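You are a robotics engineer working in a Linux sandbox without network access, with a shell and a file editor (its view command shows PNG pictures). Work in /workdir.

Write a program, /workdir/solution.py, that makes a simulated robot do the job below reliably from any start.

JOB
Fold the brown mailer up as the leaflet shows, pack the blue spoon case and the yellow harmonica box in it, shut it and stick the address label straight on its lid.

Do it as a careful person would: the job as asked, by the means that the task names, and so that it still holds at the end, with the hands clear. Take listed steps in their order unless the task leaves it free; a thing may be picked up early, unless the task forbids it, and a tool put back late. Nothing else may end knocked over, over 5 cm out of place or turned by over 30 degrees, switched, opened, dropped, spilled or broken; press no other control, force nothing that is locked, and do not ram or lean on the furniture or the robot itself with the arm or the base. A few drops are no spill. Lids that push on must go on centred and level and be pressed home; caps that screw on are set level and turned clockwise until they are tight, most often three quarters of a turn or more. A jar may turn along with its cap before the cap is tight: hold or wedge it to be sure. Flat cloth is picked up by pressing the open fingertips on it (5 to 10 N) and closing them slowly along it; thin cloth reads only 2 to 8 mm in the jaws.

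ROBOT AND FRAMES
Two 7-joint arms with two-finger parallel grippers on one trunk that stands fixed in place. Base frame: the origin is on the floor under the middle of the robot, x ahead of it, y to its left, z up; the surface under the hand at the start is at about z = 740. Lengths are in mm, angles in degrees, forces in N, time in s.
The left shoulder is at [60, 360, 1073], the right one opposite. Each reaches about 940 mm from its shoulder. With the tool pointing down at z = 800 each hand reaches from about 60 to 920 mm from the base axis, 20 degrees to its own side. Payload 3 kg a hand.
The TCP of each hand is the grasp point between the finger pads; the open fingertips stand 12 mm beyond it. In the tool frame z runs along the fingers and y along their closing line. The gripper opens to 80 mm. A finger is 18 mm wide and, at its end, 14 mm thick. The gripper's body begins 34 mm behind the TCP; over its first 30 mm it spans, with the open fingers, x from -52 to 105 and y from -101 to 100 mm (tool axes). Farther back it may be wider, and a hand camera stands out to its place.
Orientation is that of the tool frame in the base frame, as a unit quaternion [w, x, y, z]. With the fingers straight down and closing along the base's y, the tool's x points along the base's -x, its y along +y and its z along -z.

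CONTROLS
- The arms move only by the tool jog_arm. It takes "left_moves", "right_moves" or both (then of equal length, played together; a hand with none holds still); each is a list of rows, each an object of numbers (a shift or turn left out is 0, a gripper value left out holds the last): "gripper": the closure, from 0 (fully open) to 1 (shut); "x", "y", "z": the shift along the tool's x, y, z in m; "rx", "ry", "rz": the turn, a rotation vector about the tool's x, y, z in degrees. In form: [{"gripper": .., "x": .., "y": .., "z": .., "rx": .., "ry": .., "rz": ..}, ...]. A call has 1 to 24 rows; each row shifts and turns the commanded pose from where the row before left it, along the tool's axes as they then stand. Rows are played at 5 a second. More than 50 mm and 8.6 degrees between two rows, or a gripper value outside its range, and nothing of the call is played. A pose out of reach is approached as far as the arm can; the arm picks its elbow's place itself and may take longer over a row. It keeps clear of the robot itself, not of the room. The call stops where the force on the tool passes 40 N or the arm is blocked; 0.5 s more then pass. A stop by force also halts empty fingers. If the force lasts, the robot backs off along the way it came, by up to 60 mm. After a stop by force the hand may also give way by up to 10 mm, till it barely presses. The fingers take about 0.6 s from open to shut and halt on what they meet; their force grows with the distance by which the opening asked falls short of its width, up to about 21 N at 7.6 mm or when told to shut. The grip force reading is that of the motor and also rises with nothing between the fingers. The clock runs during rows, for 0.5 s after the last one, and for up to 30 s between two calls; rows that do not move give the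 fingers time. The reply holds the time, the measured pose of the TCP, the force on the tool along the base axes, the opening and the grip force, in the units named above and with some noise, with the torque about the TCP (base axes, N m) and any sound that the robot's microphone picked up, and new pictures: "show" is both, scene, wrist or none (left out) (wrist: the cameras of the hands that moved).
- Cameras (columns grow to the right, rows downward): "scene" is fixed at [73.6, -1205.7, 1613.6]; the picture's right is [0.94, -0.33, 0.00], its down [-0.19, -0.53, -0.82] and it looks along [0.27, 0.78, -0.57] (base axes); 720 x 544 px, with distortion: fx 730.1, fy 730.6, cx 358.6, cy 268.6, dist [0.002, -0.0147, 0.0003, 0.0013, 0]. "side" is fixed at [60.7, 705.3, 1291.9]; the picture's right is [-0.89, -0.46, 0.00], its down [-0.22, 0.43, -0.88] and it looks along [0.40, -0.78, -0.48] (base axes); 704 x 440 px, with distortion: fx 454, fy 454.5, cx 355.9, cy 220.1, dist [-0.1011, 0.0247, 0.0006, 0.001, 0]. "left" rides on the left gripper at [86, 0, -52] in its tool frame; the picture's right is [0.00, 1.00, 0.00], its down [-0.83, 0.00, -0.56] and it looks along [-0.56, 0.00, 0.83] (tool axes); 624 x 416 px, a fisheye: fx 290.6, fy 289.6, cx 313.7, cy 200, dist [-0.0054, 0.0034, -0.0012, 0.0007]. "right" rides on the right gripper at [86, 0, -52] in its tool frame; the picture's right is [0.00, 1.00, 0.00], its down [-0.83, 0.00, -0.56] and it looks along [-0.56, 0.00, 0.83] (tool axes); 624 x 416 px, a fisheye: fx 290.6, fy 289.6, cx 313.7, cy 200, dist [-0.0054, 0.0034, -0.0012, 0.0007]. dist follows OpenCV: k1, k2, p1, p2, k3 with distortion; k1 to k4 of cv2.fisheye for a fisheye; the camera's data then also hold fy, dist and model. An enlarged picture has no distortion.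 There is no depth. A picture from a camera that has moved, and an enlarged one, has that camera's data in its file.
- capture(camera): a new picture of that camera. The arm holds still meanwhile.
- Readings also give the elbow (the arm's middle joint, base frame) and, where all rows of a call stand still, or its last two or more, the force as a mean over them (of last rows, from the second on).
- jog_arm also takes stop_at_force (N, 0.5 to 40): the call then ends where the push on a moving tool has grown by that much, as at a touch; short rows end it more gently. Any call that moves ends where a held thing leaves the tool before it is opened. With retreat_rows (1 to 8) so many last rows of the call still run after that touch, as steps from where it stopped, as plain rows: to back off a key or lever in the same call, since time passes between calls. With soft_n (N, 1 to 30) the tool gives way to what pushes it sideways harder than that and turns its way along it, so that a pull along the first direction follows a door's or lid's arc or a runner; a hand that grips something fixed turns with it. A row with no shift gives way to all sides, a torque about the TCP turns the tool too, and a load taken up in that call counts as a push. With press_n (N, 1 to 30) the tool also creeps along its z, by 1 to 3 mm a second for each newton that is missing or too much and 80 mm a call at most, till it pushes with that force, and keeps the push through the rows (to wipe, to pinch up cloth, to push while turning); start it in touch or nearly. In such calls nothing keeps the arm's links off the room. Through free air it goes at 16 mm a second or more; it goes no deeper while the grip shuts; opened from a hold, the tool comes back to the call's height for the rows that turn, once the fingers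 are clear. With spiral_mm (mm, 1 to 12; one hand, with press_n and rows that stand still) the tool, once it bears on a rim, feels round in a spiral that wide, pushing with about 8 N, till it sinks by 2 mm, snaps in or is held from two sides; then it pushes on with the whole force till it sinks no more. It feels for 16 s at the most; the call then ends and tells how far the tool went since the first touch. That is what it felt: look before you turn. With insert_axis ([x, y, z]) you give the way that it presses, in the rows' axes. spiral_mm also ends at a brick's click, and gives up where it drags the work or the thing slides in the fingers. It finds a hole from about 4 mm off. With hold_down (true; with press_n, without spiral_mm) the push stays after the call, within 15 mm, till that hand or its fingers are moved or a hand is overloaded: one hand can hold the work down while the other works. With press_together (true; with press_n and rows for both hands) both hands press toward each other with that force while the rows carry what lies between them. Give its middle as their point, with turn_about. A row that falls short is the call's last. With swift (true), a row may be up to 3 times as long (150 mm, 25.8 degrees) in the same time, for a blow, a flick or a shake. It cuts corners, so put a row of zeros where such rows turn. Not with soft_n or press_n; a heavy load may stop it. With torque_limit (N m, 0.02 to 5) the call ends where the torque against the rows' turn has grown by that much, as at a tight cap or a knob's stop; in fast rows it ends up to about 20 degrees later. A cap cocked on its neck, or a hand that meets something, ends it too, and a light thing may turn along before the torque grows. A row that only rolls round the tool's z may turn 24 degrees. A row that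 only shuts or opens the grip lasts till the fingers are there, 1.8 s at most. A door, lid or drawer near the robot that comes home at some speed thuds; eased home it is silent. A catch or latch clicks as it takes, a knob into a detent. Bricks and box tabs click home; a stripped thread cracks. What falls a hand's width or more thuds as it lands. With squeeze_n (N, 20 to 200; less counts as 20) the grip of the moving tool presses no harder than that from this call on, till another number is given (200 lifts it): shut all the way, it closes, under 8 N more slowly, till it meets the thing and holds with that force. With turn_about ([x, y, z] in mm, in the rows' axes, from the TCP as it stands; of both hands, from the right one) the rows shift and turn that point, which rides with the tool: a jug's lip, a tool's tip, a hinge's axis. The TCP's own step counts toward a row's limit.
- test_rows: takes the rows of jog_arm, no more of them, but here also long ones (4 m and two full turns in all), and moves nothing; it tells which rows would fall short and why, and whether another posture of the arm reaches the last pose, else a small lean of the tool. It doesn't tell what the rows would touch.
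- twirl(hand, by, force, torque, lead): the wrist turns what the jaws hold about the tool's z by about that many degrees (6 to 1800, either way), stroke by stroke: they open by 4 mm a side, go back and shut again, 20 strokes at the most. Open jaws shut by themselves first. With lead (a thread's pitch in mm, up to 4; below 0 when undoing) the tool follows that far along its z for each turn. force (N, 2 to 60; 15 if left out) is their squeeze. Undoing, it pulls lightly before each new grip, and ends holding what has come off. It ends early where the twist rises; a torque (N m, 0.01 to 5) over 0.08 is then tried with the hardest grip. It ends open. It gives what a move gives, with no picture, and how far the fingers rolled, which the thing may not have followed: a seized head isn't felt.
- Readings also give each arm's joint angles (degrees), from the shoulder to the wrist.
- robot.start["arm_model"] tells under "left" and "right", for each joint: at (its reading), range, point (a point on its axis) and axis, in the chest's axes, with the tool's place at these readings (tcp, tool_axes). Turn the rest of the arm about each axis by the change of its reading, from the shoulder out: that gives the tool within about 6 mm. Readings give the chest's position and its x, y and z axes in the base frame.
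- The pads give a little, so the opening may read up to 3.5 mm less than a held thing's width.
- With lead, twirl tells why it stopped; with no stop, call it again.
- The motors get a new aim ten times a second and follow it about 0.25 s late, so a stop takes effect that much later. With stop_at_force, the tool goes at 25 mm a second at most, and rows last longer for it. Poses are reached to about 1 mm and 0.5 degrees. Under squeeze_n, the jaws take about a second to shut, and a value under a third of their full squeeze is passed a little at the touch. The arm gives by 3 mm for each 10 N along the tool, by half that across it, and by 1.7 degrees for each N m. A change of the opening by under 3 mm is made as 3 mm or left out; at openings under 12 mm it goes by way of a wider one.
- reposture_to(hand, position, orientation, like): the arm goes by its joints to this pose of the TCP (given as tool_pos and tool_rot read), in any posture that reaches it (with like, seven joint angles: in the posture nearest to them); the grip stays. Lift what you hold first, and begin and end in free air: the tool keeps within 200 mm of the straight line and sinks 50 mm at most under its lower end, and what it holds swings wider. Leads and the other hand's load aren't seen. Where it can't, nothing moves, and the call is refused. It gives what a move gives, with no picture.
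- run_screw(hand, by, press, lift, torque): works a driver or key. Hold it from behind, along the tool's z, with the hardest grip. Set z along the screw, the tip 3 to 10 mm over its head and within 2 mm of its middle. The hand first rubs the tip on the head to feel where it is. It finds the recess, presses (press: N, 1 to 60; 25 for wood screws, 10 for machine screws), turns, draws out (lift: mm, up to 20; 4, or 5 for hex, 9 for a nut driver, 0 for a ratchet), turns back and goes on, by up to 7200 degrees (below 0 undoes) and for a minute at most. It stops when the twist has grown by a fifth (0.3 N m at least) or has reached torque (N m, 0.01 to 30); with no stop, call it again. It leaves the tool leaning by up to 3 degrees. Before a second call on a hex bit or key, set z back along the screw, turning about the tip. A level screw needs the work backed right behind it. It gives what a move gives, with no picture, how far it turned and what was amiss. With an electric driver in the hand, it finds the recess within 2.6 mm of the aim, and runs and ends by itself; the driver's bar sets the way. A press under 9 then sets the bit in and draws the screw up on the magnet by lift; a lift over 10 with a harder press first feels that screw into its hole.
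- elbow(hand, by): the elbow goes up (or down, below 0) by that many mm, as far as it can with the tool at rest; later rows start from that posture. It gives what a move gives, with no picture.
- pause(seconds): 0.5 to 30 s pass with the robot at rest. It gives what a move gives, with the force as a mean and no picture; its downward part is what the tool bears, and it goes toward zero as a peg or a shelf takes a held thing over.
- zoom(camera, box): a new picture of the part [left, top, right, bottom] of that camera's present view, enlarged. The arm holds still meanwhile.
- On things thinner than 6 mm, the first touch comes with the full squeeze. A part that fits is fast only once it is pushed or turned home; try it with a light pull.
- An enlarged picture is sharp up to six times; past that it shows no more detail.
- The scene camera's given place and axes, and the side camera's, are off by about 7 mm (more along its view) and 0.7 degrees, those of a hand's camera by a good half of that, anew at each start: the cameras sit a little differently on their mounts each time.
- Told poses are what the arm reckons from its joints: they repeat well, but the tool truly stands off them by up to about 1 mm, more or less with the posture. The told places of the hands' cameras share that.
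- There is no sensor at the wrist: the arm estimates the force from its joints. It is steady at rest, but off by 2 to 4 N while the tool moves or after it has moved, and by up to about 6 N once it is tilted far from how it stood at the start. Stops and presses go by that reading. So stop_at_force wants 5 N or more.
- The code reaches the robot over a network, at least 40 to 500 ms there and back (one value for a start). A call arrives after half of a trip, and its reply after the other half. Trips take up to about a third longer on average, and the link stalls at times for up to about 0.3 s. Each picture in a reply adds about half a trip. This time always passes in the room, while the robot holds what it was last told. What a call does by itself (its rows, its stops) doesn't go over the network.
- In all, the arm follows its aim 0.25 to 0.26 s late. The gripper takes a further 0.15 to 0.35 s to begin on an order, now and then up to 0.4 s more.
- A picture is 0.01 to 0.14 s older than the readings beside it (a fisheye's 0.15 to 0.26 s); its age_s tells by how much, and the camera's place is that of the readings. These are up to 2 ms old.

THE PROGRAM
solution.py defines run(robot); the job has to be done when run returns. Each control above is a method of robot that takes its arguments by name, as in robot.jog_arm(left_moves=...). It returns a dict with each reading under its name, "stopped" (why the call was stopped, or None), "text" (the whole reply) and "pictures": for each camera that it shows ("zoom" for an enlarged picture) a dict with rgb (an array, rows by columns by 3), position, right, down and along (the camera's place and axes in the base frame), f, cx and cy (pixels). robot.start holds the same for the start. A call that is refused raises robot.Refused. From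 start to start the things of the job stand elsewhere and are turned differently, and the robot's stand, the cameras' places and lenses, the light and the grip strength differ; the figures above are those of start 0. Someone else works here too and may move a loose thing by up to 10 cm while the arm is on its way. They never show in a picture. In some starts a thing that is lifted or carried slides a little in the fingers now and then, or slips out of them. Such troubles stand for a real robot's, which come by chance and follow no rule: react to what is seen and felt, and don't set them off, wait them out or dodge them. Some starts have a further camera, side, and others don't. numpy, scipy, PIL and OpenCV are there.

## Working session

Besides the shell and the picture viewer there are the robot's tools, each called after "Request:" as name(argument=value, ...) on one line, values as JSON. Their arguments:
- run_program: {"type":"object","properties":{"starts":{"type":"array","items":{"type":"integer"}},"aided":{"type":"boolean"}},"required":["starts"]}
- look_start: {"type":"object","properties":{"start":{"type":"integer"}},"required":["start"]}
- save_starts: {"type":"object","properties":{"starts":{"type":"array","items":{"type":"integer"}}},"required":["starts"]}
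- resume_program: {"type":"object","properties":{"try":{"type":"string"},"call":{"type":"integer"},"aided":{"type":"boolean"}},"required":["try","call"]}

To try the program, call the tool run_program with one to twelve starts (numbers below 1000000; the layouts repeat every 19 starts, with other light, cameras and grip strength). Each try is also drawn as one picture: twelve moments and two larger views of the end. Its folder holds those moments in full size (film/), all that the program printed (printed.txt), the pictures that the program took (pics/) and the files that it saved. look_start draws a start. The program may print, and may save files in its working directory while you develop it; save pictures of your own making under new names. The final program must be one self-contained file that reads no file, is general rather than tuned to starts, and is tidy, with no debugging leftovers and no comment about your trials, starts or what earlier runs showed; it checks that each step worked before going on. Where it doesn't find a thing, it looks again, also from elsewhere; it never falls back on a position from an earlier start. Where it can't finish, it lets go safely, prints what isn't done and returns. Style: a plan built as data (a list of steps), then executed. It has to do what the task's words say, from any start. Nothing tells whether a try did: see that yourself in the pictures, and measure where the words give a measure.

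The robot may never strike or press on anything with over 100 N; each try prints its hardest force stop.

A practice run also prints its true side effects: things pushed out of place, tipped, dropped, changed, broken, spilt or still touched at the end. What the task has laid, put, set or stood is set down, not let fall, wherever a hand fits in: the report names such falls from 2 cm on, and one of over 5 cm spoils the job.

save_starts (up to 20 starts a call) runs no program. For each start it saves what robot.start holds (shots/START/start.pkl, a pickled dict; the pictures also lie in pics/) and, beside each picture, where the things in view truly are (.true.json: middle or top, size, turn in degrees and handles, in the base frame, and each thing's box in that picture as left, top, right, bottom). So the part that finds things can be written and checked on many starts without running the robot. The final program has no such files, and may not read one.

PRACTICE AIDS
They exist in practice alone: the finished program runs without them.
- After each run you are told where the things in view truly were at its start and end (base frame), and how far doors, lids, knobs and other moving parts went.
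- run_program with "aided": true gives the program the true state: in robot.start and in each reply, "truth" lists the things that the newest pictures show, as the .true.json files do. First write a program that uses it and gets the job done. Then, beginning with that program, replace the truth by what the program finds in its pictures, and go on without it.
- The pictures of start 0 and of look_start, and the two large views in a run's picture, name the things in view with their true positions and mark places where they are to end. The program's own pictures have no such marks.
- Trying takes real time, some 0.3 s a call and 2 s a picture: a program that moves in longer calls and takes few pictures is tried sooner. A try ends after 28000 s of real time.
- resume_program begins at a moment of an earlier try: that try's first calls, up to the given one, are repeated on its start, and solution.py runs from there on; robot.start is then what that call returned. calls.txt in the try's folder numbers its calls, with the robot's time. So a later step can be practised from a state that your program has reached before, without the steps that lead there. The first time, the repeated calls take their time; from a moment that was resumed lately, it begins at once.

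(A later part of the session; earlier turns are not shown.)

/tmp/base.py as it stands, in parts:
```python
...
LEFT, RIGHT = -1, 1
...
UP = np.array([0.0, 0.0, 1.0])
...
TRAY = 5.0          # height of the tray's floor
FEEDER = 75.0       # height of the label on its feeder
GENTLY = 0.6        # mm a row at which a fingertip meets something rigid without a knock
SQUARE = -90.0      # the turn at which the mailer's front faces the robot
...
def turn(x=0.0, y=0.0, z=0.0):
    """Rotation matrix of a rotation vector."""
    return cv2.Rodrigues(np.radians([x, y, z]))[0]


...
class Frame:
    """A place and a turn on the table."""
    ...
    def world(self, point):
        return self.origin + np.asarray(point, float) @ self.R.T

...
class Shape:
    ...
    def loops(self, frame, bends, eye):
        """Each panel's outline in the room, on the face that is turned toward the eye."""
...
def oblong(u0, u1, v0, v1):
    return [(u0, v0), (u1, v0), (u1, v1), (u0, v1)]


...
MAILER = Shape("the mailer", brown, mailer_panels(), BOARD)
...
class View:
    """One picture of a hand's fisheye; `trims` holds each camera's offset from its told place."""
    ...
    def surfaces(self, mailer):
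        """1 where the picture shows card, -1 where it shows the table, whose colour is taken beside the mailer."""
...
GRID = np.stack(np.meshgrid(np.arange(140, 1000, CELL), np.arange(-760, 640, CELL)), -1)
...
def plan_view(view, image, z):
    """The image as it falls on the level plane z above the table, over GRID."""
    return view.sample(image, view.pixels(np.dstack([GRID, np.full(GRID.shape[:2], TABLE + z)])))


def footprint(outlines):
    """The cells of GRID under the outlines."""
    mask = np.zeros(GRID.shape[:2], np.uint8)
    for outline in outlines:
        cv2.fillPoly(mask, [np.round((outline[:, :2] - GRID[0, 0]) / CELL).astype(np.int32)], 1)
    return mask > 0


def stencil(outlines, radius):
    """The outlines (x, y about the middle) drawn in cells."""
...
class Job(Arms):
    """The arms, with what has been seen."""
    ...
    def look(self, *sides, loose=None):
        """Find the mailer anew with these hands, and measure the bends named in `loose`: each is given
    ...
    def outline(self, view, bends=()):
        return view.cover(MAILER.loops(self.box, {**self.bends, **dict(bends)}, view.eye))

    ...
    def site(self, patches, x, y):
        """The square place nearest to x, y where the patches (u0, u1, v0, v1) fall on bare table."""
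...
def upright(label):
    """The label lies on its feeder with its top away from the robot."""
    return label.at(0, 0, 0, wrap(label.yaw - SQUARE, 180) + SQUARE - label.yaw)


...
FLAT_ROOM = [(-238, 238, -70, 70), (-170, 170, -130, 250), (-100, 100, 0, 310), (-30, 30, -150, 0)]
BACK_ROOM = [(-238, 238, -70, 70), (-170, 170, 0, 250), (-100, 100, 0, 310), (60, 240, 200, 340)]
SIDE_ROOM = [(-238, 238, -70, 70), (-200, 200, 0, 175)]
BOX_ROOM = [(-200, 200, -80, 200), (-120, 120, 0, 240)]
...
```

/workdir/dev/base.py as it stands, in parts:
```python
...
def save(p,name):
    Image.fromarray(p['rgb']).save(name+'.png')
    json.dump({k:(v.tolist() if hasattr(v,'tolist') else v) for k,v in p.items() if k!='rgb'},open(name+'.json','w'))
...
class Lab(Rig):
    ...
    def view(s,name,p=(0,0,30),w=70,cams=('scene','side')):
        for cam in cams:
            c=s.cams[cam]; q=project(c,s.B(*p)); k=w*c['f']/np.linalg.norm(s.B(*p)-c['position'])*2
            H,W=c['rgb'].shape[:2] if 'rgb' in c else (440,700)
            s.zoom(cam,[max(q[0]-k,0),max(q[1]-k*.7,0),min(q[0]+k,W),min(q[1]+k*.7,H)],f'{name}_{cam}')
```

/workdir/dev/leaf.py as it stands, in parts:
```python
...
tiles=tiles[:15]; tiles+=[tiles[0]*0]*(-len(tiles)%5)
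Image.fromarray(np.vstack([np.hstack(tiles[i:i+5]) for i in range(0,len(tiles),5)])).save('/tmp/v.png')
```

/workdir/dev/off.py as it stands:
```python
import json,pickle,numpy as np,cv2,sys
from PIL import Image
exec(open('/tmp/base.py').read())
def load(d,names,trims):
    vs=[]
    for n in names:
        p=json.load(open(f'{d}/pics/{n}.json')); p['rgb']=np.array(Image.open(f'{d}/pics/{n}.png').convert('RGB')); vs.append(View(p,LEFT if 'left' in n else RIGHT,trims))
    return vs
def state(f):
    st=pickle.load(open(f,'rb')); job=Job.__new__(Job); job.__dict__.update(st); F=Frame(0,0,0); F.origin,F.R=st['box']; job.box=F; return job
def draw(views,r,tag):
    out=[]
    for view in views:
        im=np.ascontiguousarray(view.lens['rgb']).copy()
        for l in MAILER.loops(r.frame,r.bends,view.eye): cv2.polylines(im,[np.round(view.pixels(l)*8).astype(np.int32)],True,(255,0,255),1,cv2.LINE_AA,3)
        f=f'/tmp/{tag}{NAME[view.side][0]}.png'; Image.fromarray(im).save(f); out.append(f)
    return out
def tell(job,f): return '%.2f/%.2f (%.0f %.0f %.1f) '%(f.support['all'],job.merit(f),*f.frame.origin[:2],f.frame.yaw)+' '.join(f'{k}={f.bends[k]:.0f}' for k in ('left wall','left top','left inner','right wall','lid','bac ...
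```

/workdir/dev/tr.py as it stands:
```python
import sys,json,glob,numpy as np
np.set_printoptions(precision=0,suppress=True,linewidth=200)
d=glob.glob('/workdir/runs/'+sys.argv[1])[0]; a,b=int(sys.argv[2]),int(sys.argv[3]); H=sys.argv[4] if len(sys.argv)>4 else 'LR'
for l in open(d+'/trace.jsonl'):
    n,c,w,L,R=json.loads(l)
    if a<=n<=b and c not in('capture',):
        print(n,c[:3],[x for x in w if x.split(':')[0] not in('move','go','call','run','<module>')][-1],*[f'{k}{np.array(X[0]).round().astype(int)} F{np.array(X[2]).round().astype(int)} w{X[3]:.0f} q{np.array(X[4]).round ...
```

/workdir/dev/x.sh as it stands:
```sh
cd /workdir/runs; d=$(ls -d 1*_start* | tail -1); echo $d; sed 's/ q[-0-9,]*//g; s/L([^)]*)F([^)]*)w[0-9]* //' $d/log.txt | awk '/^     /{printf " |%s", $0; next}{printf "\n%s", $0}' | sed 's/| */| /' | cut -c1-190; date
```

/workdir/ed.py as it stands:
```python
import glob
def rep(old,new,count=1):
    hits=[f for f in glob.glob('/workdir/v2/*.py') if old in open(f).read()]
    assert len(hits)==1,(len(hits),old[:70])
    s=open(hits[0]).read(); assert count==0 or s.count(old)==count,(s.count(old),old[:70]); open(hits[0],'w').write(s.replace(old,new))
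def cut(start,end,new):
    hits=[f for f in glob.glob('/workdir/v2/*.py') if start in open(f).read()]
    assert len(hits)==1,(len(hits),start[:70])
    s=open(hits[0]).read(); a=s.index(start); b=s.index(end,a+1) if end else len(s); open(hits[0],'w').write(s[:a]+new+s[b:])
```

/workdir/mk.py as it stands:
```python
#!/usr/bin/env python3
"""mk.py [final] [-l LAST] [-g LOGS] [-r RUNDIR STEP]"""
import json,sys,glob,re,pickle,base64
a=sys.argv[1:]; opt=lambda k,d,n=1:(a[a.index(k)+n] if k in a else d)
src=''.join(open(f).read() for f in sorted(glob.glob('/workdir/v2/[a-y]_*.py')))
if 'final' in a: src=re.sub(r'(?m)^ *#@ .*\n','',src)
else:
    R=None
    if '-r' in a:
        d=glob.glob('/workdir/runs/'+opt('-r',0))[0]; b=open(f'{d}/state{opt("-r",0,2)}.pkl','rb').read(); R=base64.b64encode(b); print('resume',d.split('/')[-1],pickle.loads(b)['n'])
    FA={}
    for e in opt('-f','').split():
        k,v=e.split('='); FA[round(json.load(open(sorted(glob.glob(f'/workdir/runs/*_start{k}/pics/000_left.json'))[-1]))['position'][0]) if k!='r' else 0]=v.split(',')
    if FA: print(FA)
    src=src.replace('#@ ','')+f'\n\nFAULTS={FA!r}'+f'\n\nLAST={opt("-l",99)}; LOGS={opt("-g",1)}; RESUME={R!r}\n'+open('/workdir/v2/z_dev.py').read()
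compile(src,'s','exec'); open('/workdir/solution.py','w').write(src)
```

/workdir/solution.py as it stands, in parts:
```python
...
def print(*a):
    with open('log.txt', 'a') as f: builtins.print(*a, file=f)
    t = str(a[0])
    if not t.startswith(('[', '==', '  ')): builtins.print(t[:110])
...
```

Request:
run_program(starts=[100,101,95,102], aided=true)

```text
start 100: the program ran to its end; ended at 600 s after 309 calls; force stops 0; side effects: sold box front is still touched; sold box flap is still touched; picture: runs/116_start100/film.png
truly, at the start (base frame, mm): brown mailer middle [354.0, -90.0, 741.0], turned -118.0 degrees; blue spoon case middle [344.0, 321.0, 756.0], turned -156.0 degrees; brown mailer inside top [357.0, -92.0, 743.0], turned -118.0 degrees; yellow harmonica box middle [376.0, 239.0, 757.0], turned -163.0 degrees; address label middle [327.0, -431.0, 815.0], turned -115.0 degrees; brown mailer tuck flap middle [595.0, -220.0, 741.0], turned to -0.0 degrees (shut 90.0, open 0.0); brown mailer lid middle [517.0, -178.0, 741.0], turned to 0.0 degrees (shut 90.0, open 0.0); brown mailer right lid wing middle [465.0, -279.0, 741.0], turned to 0.0 degrees (shut 90.0, open 0.0); brown mailer left lid wing middle [573.0, -79.0, 741.0], turned to 0.0 degrees (shut 90.0, open 0.0); brown mailer back wall middle [436.0, -135.0, 741.0], turned to -0.0 degrees (shut 90.0, open 0.0); brown mailer right back ear middle [374.0, -247.0, 741.0], turned to 0.0 degrees (shut 90.0, open 0.0); brown mailer left inner wall middle [448.0, 84.0, 741.0], turned to 0.0 degrees (shut 90.0, open 0.0); sold tray middle [360.0, 280.0, 745.0], turned -159.0 degrees; label feeder middle [359.0, -447.0, 777.0], turned -115.0 degrees; brown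 mailer left wall top middle [433.0, 56.0, 741.0], turned to 0.0 degrees (shut 90.0, open 0.0); mailer leaflet middle [866.0, -44.0, 873.0], turned -91.0 degrees
truly, at the end (base frame, mm): brown mailer middle [466.0, -7.0, 741.0], turned -90.0 degrees; blue spoon case middle [344.0, 321.0, 756.0], turned -156.0 degrees; brown mailer inside top [470.0, -7.0, 743.0], turned -90.0 degrees; yellow harmonica box middle [376.0, 239.0, 757.0], turned -163.0 degrees; address label middle [327.0, -431.0, 815.0], turned -115.0 degrees; brown mailer right front ear middle [432.0, -107.0, 770.0], turned to 89.6 degrees (shut 90.0, open 0.0); brown mailer tuck flap middle [654.0, -6.0, 838.0], turned to 87.0 degrees (shut 90.0, open 0.0); brown mailer right inner wall middle [467.0, -103.0, 772.0], turned to 91.2 degrees (shut 90.0, open 0.0); brown mailer right wall top middle [467.0, -107.0, 801.0], turned to 88.1 degrees (shut 90.0, open 0.0); brown mailer right outer wall middle [467.0, -111.0, 771.0], turned to 89.5 degrees (shut 90.0, open 0.0); brown mailer front wall middle [402.0, -7.0, 771.0], turned to 90.3 degrees (shut 90.0, open 0.0); brown mailer lid middle [593.0, -6.0, 806.0], turned to -84.6 degrees (shut 90.0, open 0.0); brown mailer left lid wing middle [594.0, 108.0, 806.0], turned to -1.3 degrees (shut 90.0, open 0.0); brown mailer right back ear middle [502.0, -107.0, 770.0], turned to 89.6 degrees (shut 90.0, open 0.0); brown mailer back wall middle [530.0, -7.0, 771.0], turned to 89.7 degrees (shut 90.0, open 0.0); brown mailer left front ear middle [430.0, 93.0, 770.0], turned to 89.6 degrees (shut 90.0, open 0.0)
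truly, parts that move: brown mailer tuck flap turns from 90 (shut) to 0 (open) degrees: -0 at the start, -0 to 113.5 on the way, 87 at the end; brown mailer lid turns from 90 (shut) to 0 (open) degrees: 0 at the start, -110.5 to 8.1 on the way, -84.6 at the end; brown mailer right lid wing turns from 90 (shut) to 0 (open) degrees: 0 at the start, -1.5 to 0.6 on the way, -1.3 at the end; brown mailer left lid wing turns from 90 (shut) to 0 (open) degrees: 0 at the start, -1.5 to 0.3 on the way, -1.3 at the end; brown mailer back wall turns from 90 (shut) to 0 (open) degrees: -0 at the start, -0 to 107.5 on the way, 89.7 at the end; brown mailer right back ear turns from 90 (shut) to 0 (open) degrees: 0 at the start, 0 to 155.1 on the way, 89.6 at the end; brown mailer left inner wall turns from 90 (shut) to 0 (open) degrees: 0 at the start, 0 to 108.3 on the way, 90.1 at the end; brown mailer left wall top turns from 90 (shut) to 0 (open) degrees: 0 at the start, 0 to 99.3 on the way, 89.2 at the end
fold the right side: INJECTED raised
The mailer is folded, packed, shut and labelled.

start 101: the program ran to its end; ended at 273 s after 143 calls; force stops 0; side effects: none; picture: runs/116_start101/film.png
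truly, at the start (base frame, mm): brown mailer middle [393.0, -62.0, 741.0], turned -81.0 degrees; blue spoon case middle [615.0, 371.0, 756.0], turned 49.0 degrees; brown mailer inside top [397.0, -61.0, 743.0], turned -81.0 degrees; yellow harmonica box middle [552.0, 432.0, 757.0], turned 42.0 degrees; address label middle [463.0, -417.0, 815.0], turned -91.0 degrees; brown mailer right lid wing middle [596.0, -143.0, 741.0], turned to 0.0 degrees (shut 90.0, open 0.0); brown mailer right back ear middle [505.0, -174.0, 741.0], turned to 0.0 degrees (shut 90.0, open 0.0); sold tray middle [584.0, 402.0, 745.0], turned 46.0 degrees; label feeder middle [499.0, -418.0, 777.0], turned -91.0 degrees; brown mailer left lid wing middle [559.0, 81.0, 741.0], turned to 0.0 degrees (shut 90.0, open 0.0); brown mailer right inner wall middle [425.0, -257.0, 741.0], turned to 0.0 degrees (shut 90.0, open 0.0); brown mailer right wall top middle [420.0, -226.0, 741.0], turned to 0.0 degrees (shut 90.0, open 0.0); brown mailer left back ear middle [463.0, 80.0, 741.0], turned to 0.0 degrees (shut 90.0, open 0.0); brown mailer right outer wall middle [415.0, -193.0, 741.0], turned to 0.0 degrees (shut 90.0, open 0.0); brown mailer lid middle [576.0, -31.0, 741.0], turned to 0.0 degrees (shut 90.0, open 0.0); brown mailer tuck flap middle [663.0, -17.0, 741.0], turned to -0.0 degrees (shut 90.0, open 0.0)
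truly, at the end (base frame, mm): brown mailer middle [429.0, -38.0, 741.0], turned -90.0 degrees; blue spoon case middle [615.0, 371.0, 756.0], turned 49.0 degrees; brown mailer inside top [433.0, -38.0, 743.0], turned -90.0 degrees; yellow harmonica box middle [552.0, 432.0, 757.0], turned 42.0 degrees; address label middle [463.0, -417.0, 815.0], turned -91.0 degrees; brown mailer left outer wall middle [430.0, 95.0, 742.0], turned to 0.0 degrees (shut 90.0, open 0.0); brown mailer right outer wall middle [429.0, -171.0, 742.0], turned to 0.0 degrees (shut 90.0, open 0.0); brown mailer left wall top middle [430.0, 127.0, 742.0], turned to -0.0 degrees (shut 90.0, open 0.0); brown mailer right wall top middle [429.0, -204.0, 742.0], turned to -0.0 degrees (shut 90.0, open 0.0); brown mailer left inner wall middle [430.0, 160.0, 742.0], turned to -0.0 degrees (shut 90.0, open 0.0); brown mailer right inner wall middle [428.0, -237.0, 742.0], turned to -0.0 degrees (shut 90.0, open 0.0); brown mailer left back ear middle [522.0, 90.0, 742.0], turned to 0.0 degrees (shut 90.0, open 0.0); brown mailer right back ear middle [521.0, -167.0, 742.0], turned to 0.0 degrees (shut 90.0, open 0.0); brown mailer left front ear middle [338.0, 91.0, 742.0], turned to 0.0 degrees (shut 90.0, open 0.0); brown mailer right front ear middle [337.0, -166.0, 742.0], turned to 0.1 degrees (shut 90.0, open 0.0); brown mailer back wall middle [523.0, -39.0, 742.0], turned to 0.0 degrees (shut 90.0, open 0.0)
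truly, parts that move: brown mailer right lid wing turns from 90 (shut) to 0 (open) degrees: 0 at the start, 0 to 0.1 on the way, 0 at the end; brown mailer right back ear turns from 90 (shut) to 0 (open) degrees: 0 at the start, 0 to 0 on the way, 0 at the end; brown mailer left lid wing turns from 90 (shut) to 0 (open) degrees: 0 at the start, 0 to 0.1 on the way, 0.1 at the end; brown mailer right inner wall turns from 90 (shut) to 0 (open) degrees: 0 at the start, 0 to 0 on the way, -0 at the end; brown mailer right wall top turns from 90 (shut) to 0 (open) degrees: 0 at the start, 0 to 0 on the way, -0 at the end; brown mailer left back ear turns from 90 (shut) to 0 (open) degrees: 0 at the start, 0 to 0 on the way, 0 at the end; brown mailer right outer wall turns from 90 (shut) to 0 (open) degrees: 0 at the start, 0 to 0 on the way, 0 at the end; brown mailer lid turns from 90 (shut) to 0 (open) degrees: 0 at the start, 0 to 0 on the way, -0 at the end
raise the front wall: the front wall does not stand
raise the front wall: the front wall does not stand
raise the front wall: the front wall does not stand
raise the front wall: the front wall does not stand
Not done:

start 95: the program ran to its end; ended at 607 s after 302 calls; force stops 0; side effects: none; picture: runs/116_start95/film.png
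truly, at the start (base frame, mm): brown mailer middle [456.0, -197.0, 741.0], turned -41.0 degrees; blue spoon case middle [379.0, 305.0, 756.0], turned -179.0 degrees; brown mailer inside top [458.0, -194.0, 743.0], turned -41.0 degrees; yellow harmonica box middle [376.0, 217.0, 757.0], turned 174.0 degrees; address label middle [412.0, -521.0, 815.0], turned -59.0 degrees; brown mailer right front ear middle [492.0, -351.0, 741.0], turned to -0.0 degrees (shut 90.0, open 0.0); brown mailer front wall middle [394.0, -268.0, 741.0], turned to 0.0 degrees (shut 90.0, open 0.0); label feeder middle [442.0, -503.0, 777.0], turned -59.0 degrees; brown mailer tuck flap middle [636.0, 9.0, 741.0], turned to -0.0 degrees (shut 90.0, open 0.0); brown mailer right outer wall middle [556.0, -285.0, 741.0], turned to 0.0 degrees (shut 90.0, open 0.0); brown mailer left lid wing middle [493.0, 18.0, 741.0], turned to 0.0 degrees (shut 90.0, open 0.0); brown mailer right wall top middle [581.0, -307.0, 741.0], turned to 0.0 degrees (shut 90.0, open 0.0); brown mailer right inner wall middle [605.0, -328.0, 741.0], turned to 0.0 degrees (shut 90.0, open 0.0); brown mailer lid middle [578.0, -58.0, 741.0], turned to 0.0 degrees (shut 90.0, open 0.0); brown mailer left front ear middle [298.0, -182.0, 741.0], turned to -0.0 degrees (shut 90.0, open 0.0); brown mailer right back ear middle [613.0, -213.0, 741.0], turned to 0.0 degrees (shut 90.0, open 0.0)
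truly, at the end (base frame, mm): brown mailer middle [538.0, -3.0, 741.0], turned -81.0 degrees; blue spoon case middle [378.0, 305.0, 756.0], turned -179.0 degrees; brown mailer inside top [542.0, -2.0, 743.0], turned -81.0 degrees; yellow harmonica box middle [375.0, 217.0, 757.0], turned 174.0 degrees; address label middle [412.0, -521.0, 815.0], turned -59.0 degrees; brown mailer right inner wall middle [565.0, -175.0, 804.0], turned to 0.8 degrees (shut 90.0, open 0.0); brown mailer left back ear middle [579.0, 108.0, 781.0], turned to 83.4 degrees (shut 90.0, open 0.0); brown mailer left wall top middle [513.0, 160.0, 751.0], turned to 0.3 degrees (shut 90.0, open 0.0); brown mailer left front ear middle [486.0, 91.0, 771.0], turned to 88.4 degrees (shut 90.0, open 0.0); brown mailer left inner wall middle [508.0, 192.0, 756.0], turned to 0.1 degrees (shut 90.0, open 0.0); brown mailer left outer wall middle [518.0, 128.0, 746.0], turned to 8.9 degrees (shut 90.0, open 0.0); brown mailer right wall top middle [562.0, -152.0, 781.0], turned to 5.7 degrees (shut 90.0, open 0.0); brown mailer left lid wing middle [654.0, 131.0, 842.0], turned to -1.4 degrees (shut 90.0, open 0.0); brown mailer right front ear middle [517.0, -108.0, 771.0], turned to 88.4 degrees (shut 90.0, open 0.0); brown mailer right outer wall middle [558.0, -127.0, 760.0], turned to 39.2 degrees (shut 90.0, open 0.0); brown mailer right back ear middle [610.0, -93.0, 781.0], turned to 90.0 degrees (shut 90.0, open 0.0)
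truly, parts that move: brown mailer right front ear turns from 90 (shut) to 0 (open) degrees: -0 at the start, -45.7 to 153.6 on the way, 88.4 at the end; brown mailer front wall turns from 90 (shut) to 0 (open) degrees: 0 at the start, 0 to 151.3 on the way, 87.2 at the end; brown mailer tuck flap turns from 90 (shut) to 0 (open) degrees: -0 at the start, -0 to -0 on the way, -0 at the end; brown mailer right outer wall turns from 90 (shut) to 0 (open) degrees: 0 at the start, 0 to 62.6 on the way, 39.2 at the end; brown mailer left lid wing turns from 90 (shut) to 0 (open) degrees: 0 at the start, -3.1 to 0.5 on the way, -1.4 at the end; brown mailer right wall top turns from 90 (shut) to 0 (open) degrees: 0 at the start, 0 to 7.7 on the way, 5.7 at the end; brown mailer right inner wall turns from 90 (shut) to 0 (open) degrees: 0 at the start, 0 to 6.7 on the way, 0.8 at the end; brown mailer lid turns from 90 (shut) to 0 (open) degrees: 0 at the start, -1.1 to 8.3 on the way, -0.4 at the end
fold the right side: the right wall is not in the jaws
fold the right side: an arm fell short of its pose
fold the right side: the mailer has slipped in the jaws
fold the right side: stopped in row 6 (right hand): the force on the tool changed by as much as was asked; the
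Not done:

start 102: the program ran to its end; ended at 472 s after 278 calls; force stops 0; side effects: sold box front is still touched; sold box flap is still touched; picture: runs/116_start102/film.png
truly, at the start (base frame, mm): brown mailer middle [401.0, -54.0, 741.0], turned -136.0 degrees; blue spoon case middle [413.0, 251.0, 756.0], turned 121.0 degrees; brown mailer inside top [404.0, -56.0, 743.0], turned -136.0 degrees; yellow harmonica box middle [335.0, 210.0, 757.0], turned 114.0 degrees; address label middle [450.0, -449.0, 815.0], turned -122.0 degrees; brown mailer tuck flap middle [591.0, -250.0, 741.0], turned to -0.0 degrees (shut 90.0, open 0.0); label feeder middle [480.0, -468.0, 777.0], turned -122.0 degrees; brown mailer right lid wing middle [449.0, -267.0, 741.0], turned to 0.0 degrees (shut 90.0, open 0.0); brown mailer lid middle [530.0, -187.0, 741.0], turned to 0.0 degrees (shut 90.0, open 0.0); brown mailer left lid wing middle [613.0, -109.0, 741.0], turned to 0.0 degrees (shut 90.0, open 0.0); brown mailer back wall middle [466.0, -121.0, 741.0], turned to -0.0 degrees (shut 90.0, open 0.0); brown mailer left inner wall middle [543.0, 84.0, 741.0], turned to 0.0 degrees (shut 90.0, open 0.0); brown mailer right back ear middle [373.0, -209.0, 741.0], turned to 0.0 degrees (shut 90.0, open 0.0); brown mailer left wall top middle [520.0, 62.0, 741.0], turned to 0.0 degrees (shut 90.0, open 0.0); brown mailer left outer wall middle [496.0, 39.0, 741.0], turned to 0.0 degrees (shut 90.0, open 0.0); brown mailer left front ear middle [429.0, 102.0, 741.0], turned to -0.0 degrees (shut 90.0, open 0.0)
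truly, at the end (base frame, mm): brown mailer middle [476.0, -45.0, 742.0], turned -89.0 degrees; blue spoon case middle [413.0, 251.0, 756.0], turned 121.0 degrees; brown mailer inside top [480.0, -45.0, 743.0], turned -89.0 degrees; yellow harmonica box middle [335.0, 210.0, 757.0], turned 114.0 degrees; address label middle [450.0, -449.0, 815.0], turned -122.0 degrees; brown mailer right front ear middle [442.0, -145.0, 770.0], turned to 89.6 degrees (shut 90.0, open 0.0); brown mailer tuck flap middle [663.0, -43.0, 838.0], turned to 87.0 degrees (shut 90.0, open 0.0); brown mailer right inner wall middle [477.0, -141.0, 772.0], turned to 90.2 degrees (shut 90.0, open 0.0); brown mailer right wall top middle [477.0, -145.0, 801.0], turned to 89.1 degrees (shut 90.0, open 0.0); brown mailer right outer wall middle [477.0, -149.0, 771.0], turned to 89.5 degrees (shut 90.0, open 0.0); brown mailer front wall middle [412.0, -46.0, 771.0], turned to 90.3 degrees (shut 90.0, open 0.0); brown mailer lid middle [602.0, -44.0, 806.0], turned to -84.8 degrees (shut 90.0, open 0.0); brown mailer left lid wing middle [603.0, 70.0, 806.0], turned to -1.1 degrees (shut 90.0, open 0.0); brown mailer right back ear middle [512.0, -145.0, 770.0], turned to 89.6 degrees (shut 90.0, open 0.0); brown mailer back wall middle [540.0, -45.0, 771.0], turned to 90.1 degrees (shut 90.0, open 0.0); mailer leaflet middle [832.0, -42.0, 873.0], turned -80.0 degrees
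truly, parts that move: brown mailer tuck flap turns from 90 (shut) to 0 (open) degrees: -0 at the start, -0 to 113.2 on the way, 87 at the end; brown mailer right lid wing turns from 90 (shut) to 0 (open) degrees: 0 at the start, -1.4 to 0.9 on the way, -1.1 at the end; brown mailer lid turns from 90 (shut) to 0 (open) degrees: 0 at the start, -109.8 to 7.9 on the way, -84.8 at the end; brown mailer left lid wing turns from 90 (shut) to 0 (open) degrees: 0 at the start, -1.3 to 0.3 on the way, -1.1 at the end; brown mailer back wall turns from 90 (shut) to 0 (open) degrees: -0 at the start, -0 to 107.7 on the way, 90.1 at the end; brown mailer left inner wall turns from 90 (shut) to 0 (open) degrees: 0 at the start, 0 to 100.8 on the way, 91.6 at the end; brown mailer right back ear turns from 90 (shut) to 0 (open) degrees: 0 at the start, 0 to 154.1 on the way, 89.6 at the end; brown mailer left wall top turns from 90 (shut) to 0 (open) degrees: 0 at the start, 0 to 99.5 on the way, 87.7 at the end
The mailer is folded, packed, shut and labelled.
```

```bash
cd /workdir; for r in 115 116; do echo "#### $r"; sed 's/ q[-0-9,]*//g' runs/${r}_start101/log.txt | awk '/^== 1 /{f=1} /^== 3 /{f=0} f' | cut -c1-220 | head -40; done; python3 dev/tr.py 116_start101 34 75 L | cut -c1-70
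```

```text
#### 115
== 1 lay the blank square (call 14, 20 s) 
      site [428. -40.] blocked 0
[20] look    sup 0.89/0.89 moved(-0 0|0.0) | box(-1 1 1|-1|0) 
      via [392.2 -62.9] -80 [471.6 -67.9] [428. -40.] cost 61 instead of 277
[35] look    sup 0.79/0.79 moved(1 0|-0.6) | box(-1 1 2|-0|0) 
== 2 raise the front wall (call 35, 56 s) 
[51] load    L(-1 -130 13)F(-1 -9 6)w0 R(-1 35 18)F(3 -0 11)w60 box(-1 2 1|-0|0) 
[52] lift    L(-1 -114 51)F(-1 -9 -0)w0 R(-1 39 19)F(1 7 8)w60 box(-1 7 3|-0|1) fron=35
[57] over    L(0 -33 26)F(-1 -4 24)w0 R(-1 37 18)F(3 6 7)w60 box(-1 11 1|-0|0) rfear=-65 lfear=-65 fron=157
[67] look    sup 0.89/0.89 moved(-0 8|0.1) fron~86 lfear~-32 rfear~-31 | box(-1 0 1|-0|0) rfear=-30 lfear=-30 fron=88
      shows front 0.69 of 10559
#### 116
== 1 lay the blank square (call 14, 20 s) 
      site [428. -40.] blocked 0
[20] look    sup 0.88/0.88 moved(0 1|-0.0) | box(-1 1 1|-1|0) 
      via [392.3 -62.9] -80 [473.8 -48.4] [428. -40.] cost 61 instead of 274
[35] look    sup 0.79/0.79 moved(0 -0|-0.3) | box(-1 0 2|0|0) 
== 2 raise the front wall (call 35, 55 s) 
[44] load    L(0 -141 10)F(-2 -11 2)w0 R(1 33 18)F(5 -4 14)w60 box(-1 0 1|0|0) 
[46] lift    L(0 -122 47)F(1 -1 -0)w0 R(1 33 18)F(6 -5 14)w60 box(-1 0 1|0|0) 
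[52] over    L(-0 -41 20)F(2 -1 0)w0 R(0 33 18)F(5 -4 14)w60 box(-1 0 1|0|0) 
[62] look    sup 0.74/0.73 moved(-1 0|-0.0) fron~74 lfear~-22 rfear~-20 | box(-1 -0 1|0|0) 
      shows front -0.96 of 10461
raise the front wall: the front wall does not stand
   at ['raise_front:850', 'require:43']
[63] FAILED  L(-140 19 242)F(1 -0 1)w79 R(141 20 242)F(1 1 -1)w79 box(-1 -0 1|0|0) 
[70] look    sup 0.81/0.81 moved(0 -0|0.0) fron~27 | box(-1 0 1|0|0) 
[78] over    L(0 -40 20)F(1 -1 2)w0 R(-0 32 18)F(6 -4 15)w60 box(-1 1 1|0|0) 
[88] look    sup 0.72/0.72 moved(-0 1|0.0) fron~75 lfear~-23 rfear~-24 | box(-1 1 1|0|0) 
      shows front -0.95 of 10388
raise the front wall: the front wall does not stand
   at ['raise_front:850', 'require:43']
[89] FAILED  L(-140 18 242)F(0 0 2)w80 R(141 20 242)F(-1 2 0)w79 box(-1 1 1|0|0) 
[96] look    sup 0.76/0.76 moved(0 -0|0.0) fron~23 | box(-1 1 1|0|0) 
[104] over    L(1 -39 20)F(2 -0 1)w0 R(-0 31 18)F(5 -3 14)w60 box(-2 1 1|0|0) 
[114] look    sup 0.73/0.73 moved(-0 0|0.0) fron~73 lfear~-23 rfear~-21 | box(-1 0 1|0|0) 
      shows front -0.95 of 10436
raise the front wall: the front wall does not stand
   at ['raise_front:850', 'require:43']
[115] FAILED  L(-140 19 242)F(1 -0 0)w79 R(140 20 242)F(1 1 0)w79 box(-1 0 1|0|0) 
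[122] look    sup 0.76/0.76 moved(0 -0|-0.0) fron~19 | box(-1 0 1|0|0) 
[130] over    L(-2 -39 19)F(0 -1 2)w0 R(-1 31 18)F(4 -2 14)w60 box(-2 0 1|0|0) 
[140] look    sup 0.74/0.74 moved(-0 1|0.0) fron~74 lfear~-21 rfear~-22 | box(-1 -0 1|0|0) 
      shows front -0.95 of 10524
raise the front wall: the front wall does not stand
   at ['raise_front:850', 'require:43']
[141] FAILED  L(-140 18 242)F(-1 1 1)w80 R(140 20 243)F(0 1 -1)w79 box(-1 -0 1|0|0) 
Not done: raise the front wall; crease the back wall; raise the back wall; turn in the right ears; turn in the left ears; fold the right side; fold the left side; lay the lid back; fold the right wing; fold the left wing
36 jog travel:258 L[286 -40 773] F[-1 -1 1] w0 q[30 26 25 141 -34 18 8
37 jog raise_front:836 L[286 -40 756] F[0 0 1] w0 q[32 29 22 140 -37 1
38 jog raise_front:837 L[286 -40 749] F[-1 0 1] w0 q[34 30 20 140 -38 
39 jog prise_front:803 L[286 -40 749] F[-1 0 1] w0 q[34 30 20 140 -38 
40 jog prise_front:806 L[286 -40 749] F[-1 0 1] w0 q[34 30 20 140 -38 
41 jog prise_front:806 L[286 -40 749] F[-1 0 1] w0 q[34 30 20 140 -38 
42 jog prise_front:806 L[286 -39 750] F[-1 1 0] w0 q[33 30 20 140 -38 
43 jog prise_front:809 L[286 -40 750] F[-6 1 1] w0 q[33 30 21 140 -37 
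44 jog prise_front:809 L[286 -40 750] F[-11 2 2] w0 q[33 30 21 140 -37
45 jog prise_front:814 L[306 -40 787] F[-1 -1 0] w0 q[25 25 28 140 -33
47 jog prise_front:818 L[285 -40 771] F[-1 0 1] w0 q[30 26 25 141 -36 
48 jog raise_front:840 L[282 -39 769] F[-1 -1 0] w0 q[85 26 -25 143 -5
49 jog raise_front:841 L[305 -40 769] F[-1 -2 0] w0 q[93 29 -34 144 -3
50 jog raise_front:842 L[386 -40 760] F[-1 -2 0] w0 q[100 43 -45 138 -
51 pau wait:161 L[386 -40 760] F[-1 -2 0] w0 q[100 43 -45 138 -31 -4 9
53 jog raise_front:845 L[331 -40 792] F[0 0 2] w0 q[93 26 -36 144 -28 
54 jog raise_front:846 L[331 -40 792] F[1 -1 2] w0 q[93 26 -36 144 -28
55 jog raise_front:847 L[324 21 871] F[0 0 1] w0 q[92 2 -44 157 -38 10
56 jog travel:258 L[447 99 981] F[-1 0 1] w79 q[107 -21 -73 139 -26 50
57 elb raise_elbow:169 L[447 99 981] F[-1 0 1] w79 q[92 -12 -58 140 -1
58 rep untwist:176 L[448 100 982] F[0 -1 1] w79 q[3 -8 31 141 5 46 -60
59 rep untwist:176 L[448 100 982] F[0 -1 2] w79 q[3 -8 31 141 5 46 -60
60 pau wait:161 L[448 100 982] F[0 -1 1] w79 q[3 -8 31 141 5 46 -60]
64 jog grip:189 L[448 100 982] F[0 -1 1] w79 q[3 -8 31 141 5 46 -60]
65 jog grip:189 L[448 100 982] F[0 -1 1] w79 q[3 -8 31 141 5 46 -60]
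66 jog travel:258 L[448 100 982] F[0 -1 1] w79 q[3 -8 31 140 5 46 -60]
67 rep untwist:176 L[448 100 982] F[0 -1 1] w79 q[3 -8 31 140 5 46 -60
68 pau wait:161 L[448 100 982] F[0 -1 1] w79 q[3 -8 31 140 5 46 -60]
71 jog travel:258 L[288 -41 773] F[-1 0 0] w0 q[30 26 24 141 -34 18 85
72 jog raise_front:836 L[287 -41 757] F[0 1 2] w0 q[33 29 21 140 -37 1
73 jog raise_front:837 L[287 -40 752] F[-1 3 10] w0 q[34 29 20 140 -38
74 jog raise_front:840 L[283 -41 768] F[-1 -1 1] w0 q[84 26 -25 142 -5
75 jog raise_front:841 L[307 -41 769] F[0 0 2] w0 q[94 29 -34 144 -34 
```

```bash
cd /workdir; python3 - <<'E'
from ed import rep
rep('''    bare = sum(np.float32(plan_view(view, view.surfaces(job.outline(view)), 0) < -0.5) for view in views) > 0
    blank = footprint(MAILER.loops(job.box, {}, UP * 2000))
    clear = cv2.morphologyEx(np.uint8(blank | bare), cv2.MORPH_CLOSE, np.ones((5, 5), np.uint8))
    job.clear = cv2.morphologyEx(clear, cv2.MORPH_OPEN, np.ones((21, 21), np.uint8)) > 0
''','''    bare = np.any([plan_view(view, view.surfaces(job.outline(view)), 0) < -0.5 for view in views], 0)
    job.clear = free_table(bare, footprint(MAILER.loops(job.box, {}, UP * 2000)))
''')
rep('''def survey(job):''','''def free_table(bare, blank):
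    """The cells that are seen bare, and those under the blank as far as it does not overhang the table's edge."""
    def broad(cells):
        closed = cv2.morphologyEx(np.uint8(cells), cv2.MORPH_CLOSE, np.ones((5, 5), np.uint8))
        return cv2.morphologyEx(closed, cv2.MORPH_OPEN, np.ones((21, 21), np.uint8)) > 0

    pieces = cv2.connectedComponents(np.uint8(broad(bare | blank)))[1]
    seen = broad(bare) & (pieces == np.bincount(pieces[blank]).argmax())
    table = footprint([cv2.convexHull(np.float32(GRID[seen]))[:, 0]])
    return broad(bare | blank & table)


def survey(job):''')
rep('''{"front": (0, 16, 50, 88)}),''','''ANY_FRONT),''')
rep('''def edge_push(box, v, z, lean=0):''','''ANY_FRONT = {"front": (0, 16, 50, 88), "left front ear": (0, 0, 0, -30), "right front ear": (0, 0, 0, -30)}


def edge_push(box, v, z, lean=0):''')
E
./mk.py final; cp solution.py /tmp/base.py; cat > /tmp/sites.py <<'E'
exec(open('/workdir/dev/off.py').read())
M=pickle.load(open('/tmp/maps.pkl','rb')); ims=[]
fl=lambda a:np.ascontiguousarray(np.swapaxes(a,0,1)[::-1,::-1])
for k,(d,P,blank,old,rgb,seen) in M.items():
    job=Job.__new__(Job)
    bare=(P<-.5).any(0); new=free_table(bare,blank)
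    if seen['the label']:
        F=Frame(0,0,0); F.origin,F.R=seen['the label']; new&=~footprint([upright(F).world([(u,v,0) for u,v in oblong(-62,62,-26,97)])])
    o=[]
    for clear in (old,new):
        job.clear=clear; t=''
        for room,x,y in ((FLAT_ROOM,425,-40),(BACK_ROOM,425,-40),*[(SIDE_ROOM+[(s*190,s*298,55,130),(s*150,s*215,0,212)],520,0) for s in (1,-1)],(SIDE_ROOM,520,0),(BOX_ROOM,470,0)):
            s=job.site(room,x,y); kern=stencil([np.array(oblong(*p))@turn(z=SQUARE)[:2,:2].T for p in room],400)
            b=cv2.filter2D(np.float32(~new),-1,np.float32(kern))[int((s.origin[1]+760)/4),int((s.origin[0]-140)/4)]
            t+=' (%d %4d%s)'%(*s.origin[:2],' b%d'%round(b) if b>.5 else '')
        o.append(t)
    print(k,'edge',[int(GRID[int((y+760)/4),:,0][new[int((y+760)/4)]][0]) for y in (-200,-100,0)],'\n                      '.join(o if o[0][:24]!=o[1][:24] else o[1:]))
    im=rgb[0].copy(); im[~new]=im[~new]//2+np.uint8([100,0,0]); ims.append(fl(im))
ims+= [0*ims[0]]
Image.fromarray(np.concatenate([np.concatenate(ims[i:i+4],1) for i in range(0,20,4)],0)).save('/tmp/v.png')
E
python3 /tmp/sites.py; cat > /tmp/t.py <<'E'
exec(open('/workdir/dev/off.py').read())
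d='116_start101'
for n in (70,96,122):
    job=state(f'/workdir/runs/{d}/state2.pkl'); job.bends.update({'front':74,'left front ear':-22,'right front ear':-20})
    seq=[pickle.load(open(f'/workdir/runs/{d}/fit{n:03d}.pkl','rb'))]*2; it=iter(seq)
    def photograph(*s):
        job.views=[View(l,sd,job.trims) for l,sd in next(it)['views']]; return job.views
    job.photograph=photograph; job.rise=lambda g:None; job.holds={LEFT:None,RIGHT:None}
    job.look(loose=ANY_FRONT); print({k:round(job.bends[k],1) for k in ANY_FRONT})
E
python3 /tmp/t.py
```

```text
0 edge [264, 264, 264]  (424  -76) (424  -76) (524    0) (524    0) (524    0) (468  -36)
1 edge [264, 264, 264]  (424  -40) (424  -40) (520  -12) (520  -12) (520  -12) (468    0)
2 edge [260, 260, 260]  (424  -40) (424  -40) (520  -52) (528  -52) (520  -52) (468  -12)
3 edge [212, 212, 216]  (424  -40) (424  -40) (520    0) (520    0) (520    0) (468    0)
4 edge [312, 312, 312]  (460  -68) (424  -68) (520  -68) (508 -112) (520  -68) (468  -28)
5 edge [212, 212, 212]  (424  -60) (424  -60) (528    0) (528    0) (528    0) (472   -8)
6 edge [312, 312, 312]  (428  -40 b338) (424  -40) (520    0) (520  -12) (520    0) (472    0)
                       (460  -40) (424  -40) (520    0) (520  -12) (520    0) (468    0)
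7 edge [260, 260, 264]  (432 -100 b24) (428 -104 b31) (528  -52) (528  -52 b97) (528  -52) (472  -48)
                       (420 -108) (420 -108) (528  -52) (496  -68) (528  -52) (472  -48)
8 edge [312, 312, 312]  (460  -80) (404  -80) (520  -76) (520  -76) (520  -76) (468  -40)
9 edge [264, 264, 264]  (424 -116) (408 -116) (524  -64) (524  -64) (524  -64) (472  -60)
10 edge [216, 216, 216]  (424  -40) (416  -40 b29) (520    0) (520    0) (520    0) (468    0)
                       (424  -40) (408  -40) (520    0) (520    0) (520    0) (472    0)
11 edge [364, 408, 432]  (492 -112 b990) (432 -112 b1165) (508 -112) (508 -112) (508 -112) (468  -72 b685)
                       (560 -112 b31) (504 -112 b134) (508 -112) (508 -112) (508 -112) (520  -72)
12 edge [360, 360, 360]  (508  -40) (432  -40) (520    0) (520  -48) (520    0) (472    0)
13 edge [260, 260, 260]  (424  -60) (424  -60) (516 -100) (524 -100 b3) (516 -100) (468  -60)
14 edge [264, 264, 264]  (424  -40) (420  -40) (520    0) (520    0) (520    0) (468    0)
15 edge [264, 264, 264]  (416  -84) (392  -56) (500 -120) (536 -120 b3) (500 -120) (468  -80)
16 edge [260, 260, 260]  (424  -40) (424  -40) (520  -24) (528  -60) (520  -24) (468    0)
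17 edge [212, 212, 212]  (416   16) (380   16) (528  -16 b1) (520    8) (520    0 b2) (472    0)
18 edge [360, 360, 360]  (492  -40 b64) (432  -40) (520  -28 b7) (532  -68) (520  -32) (468    0)
                       (508  -40) (432  -40) (520  -28 b7) (532  -68) (520  -32) (468    0)
{'front': np.float64(22.3), 'left front ear': np.float64(-12.9), 'right front ear': np.float64(-12.4)}
{'front': np.float64(8.7), 'left front ear': np.float64(-2.8), 'right front ear': np.float64(-2.8)}
{'front': np.float64(13.4), 'left front ear': np.float64(-6.8), 'right front ear': np.float64(-5.6)}
```

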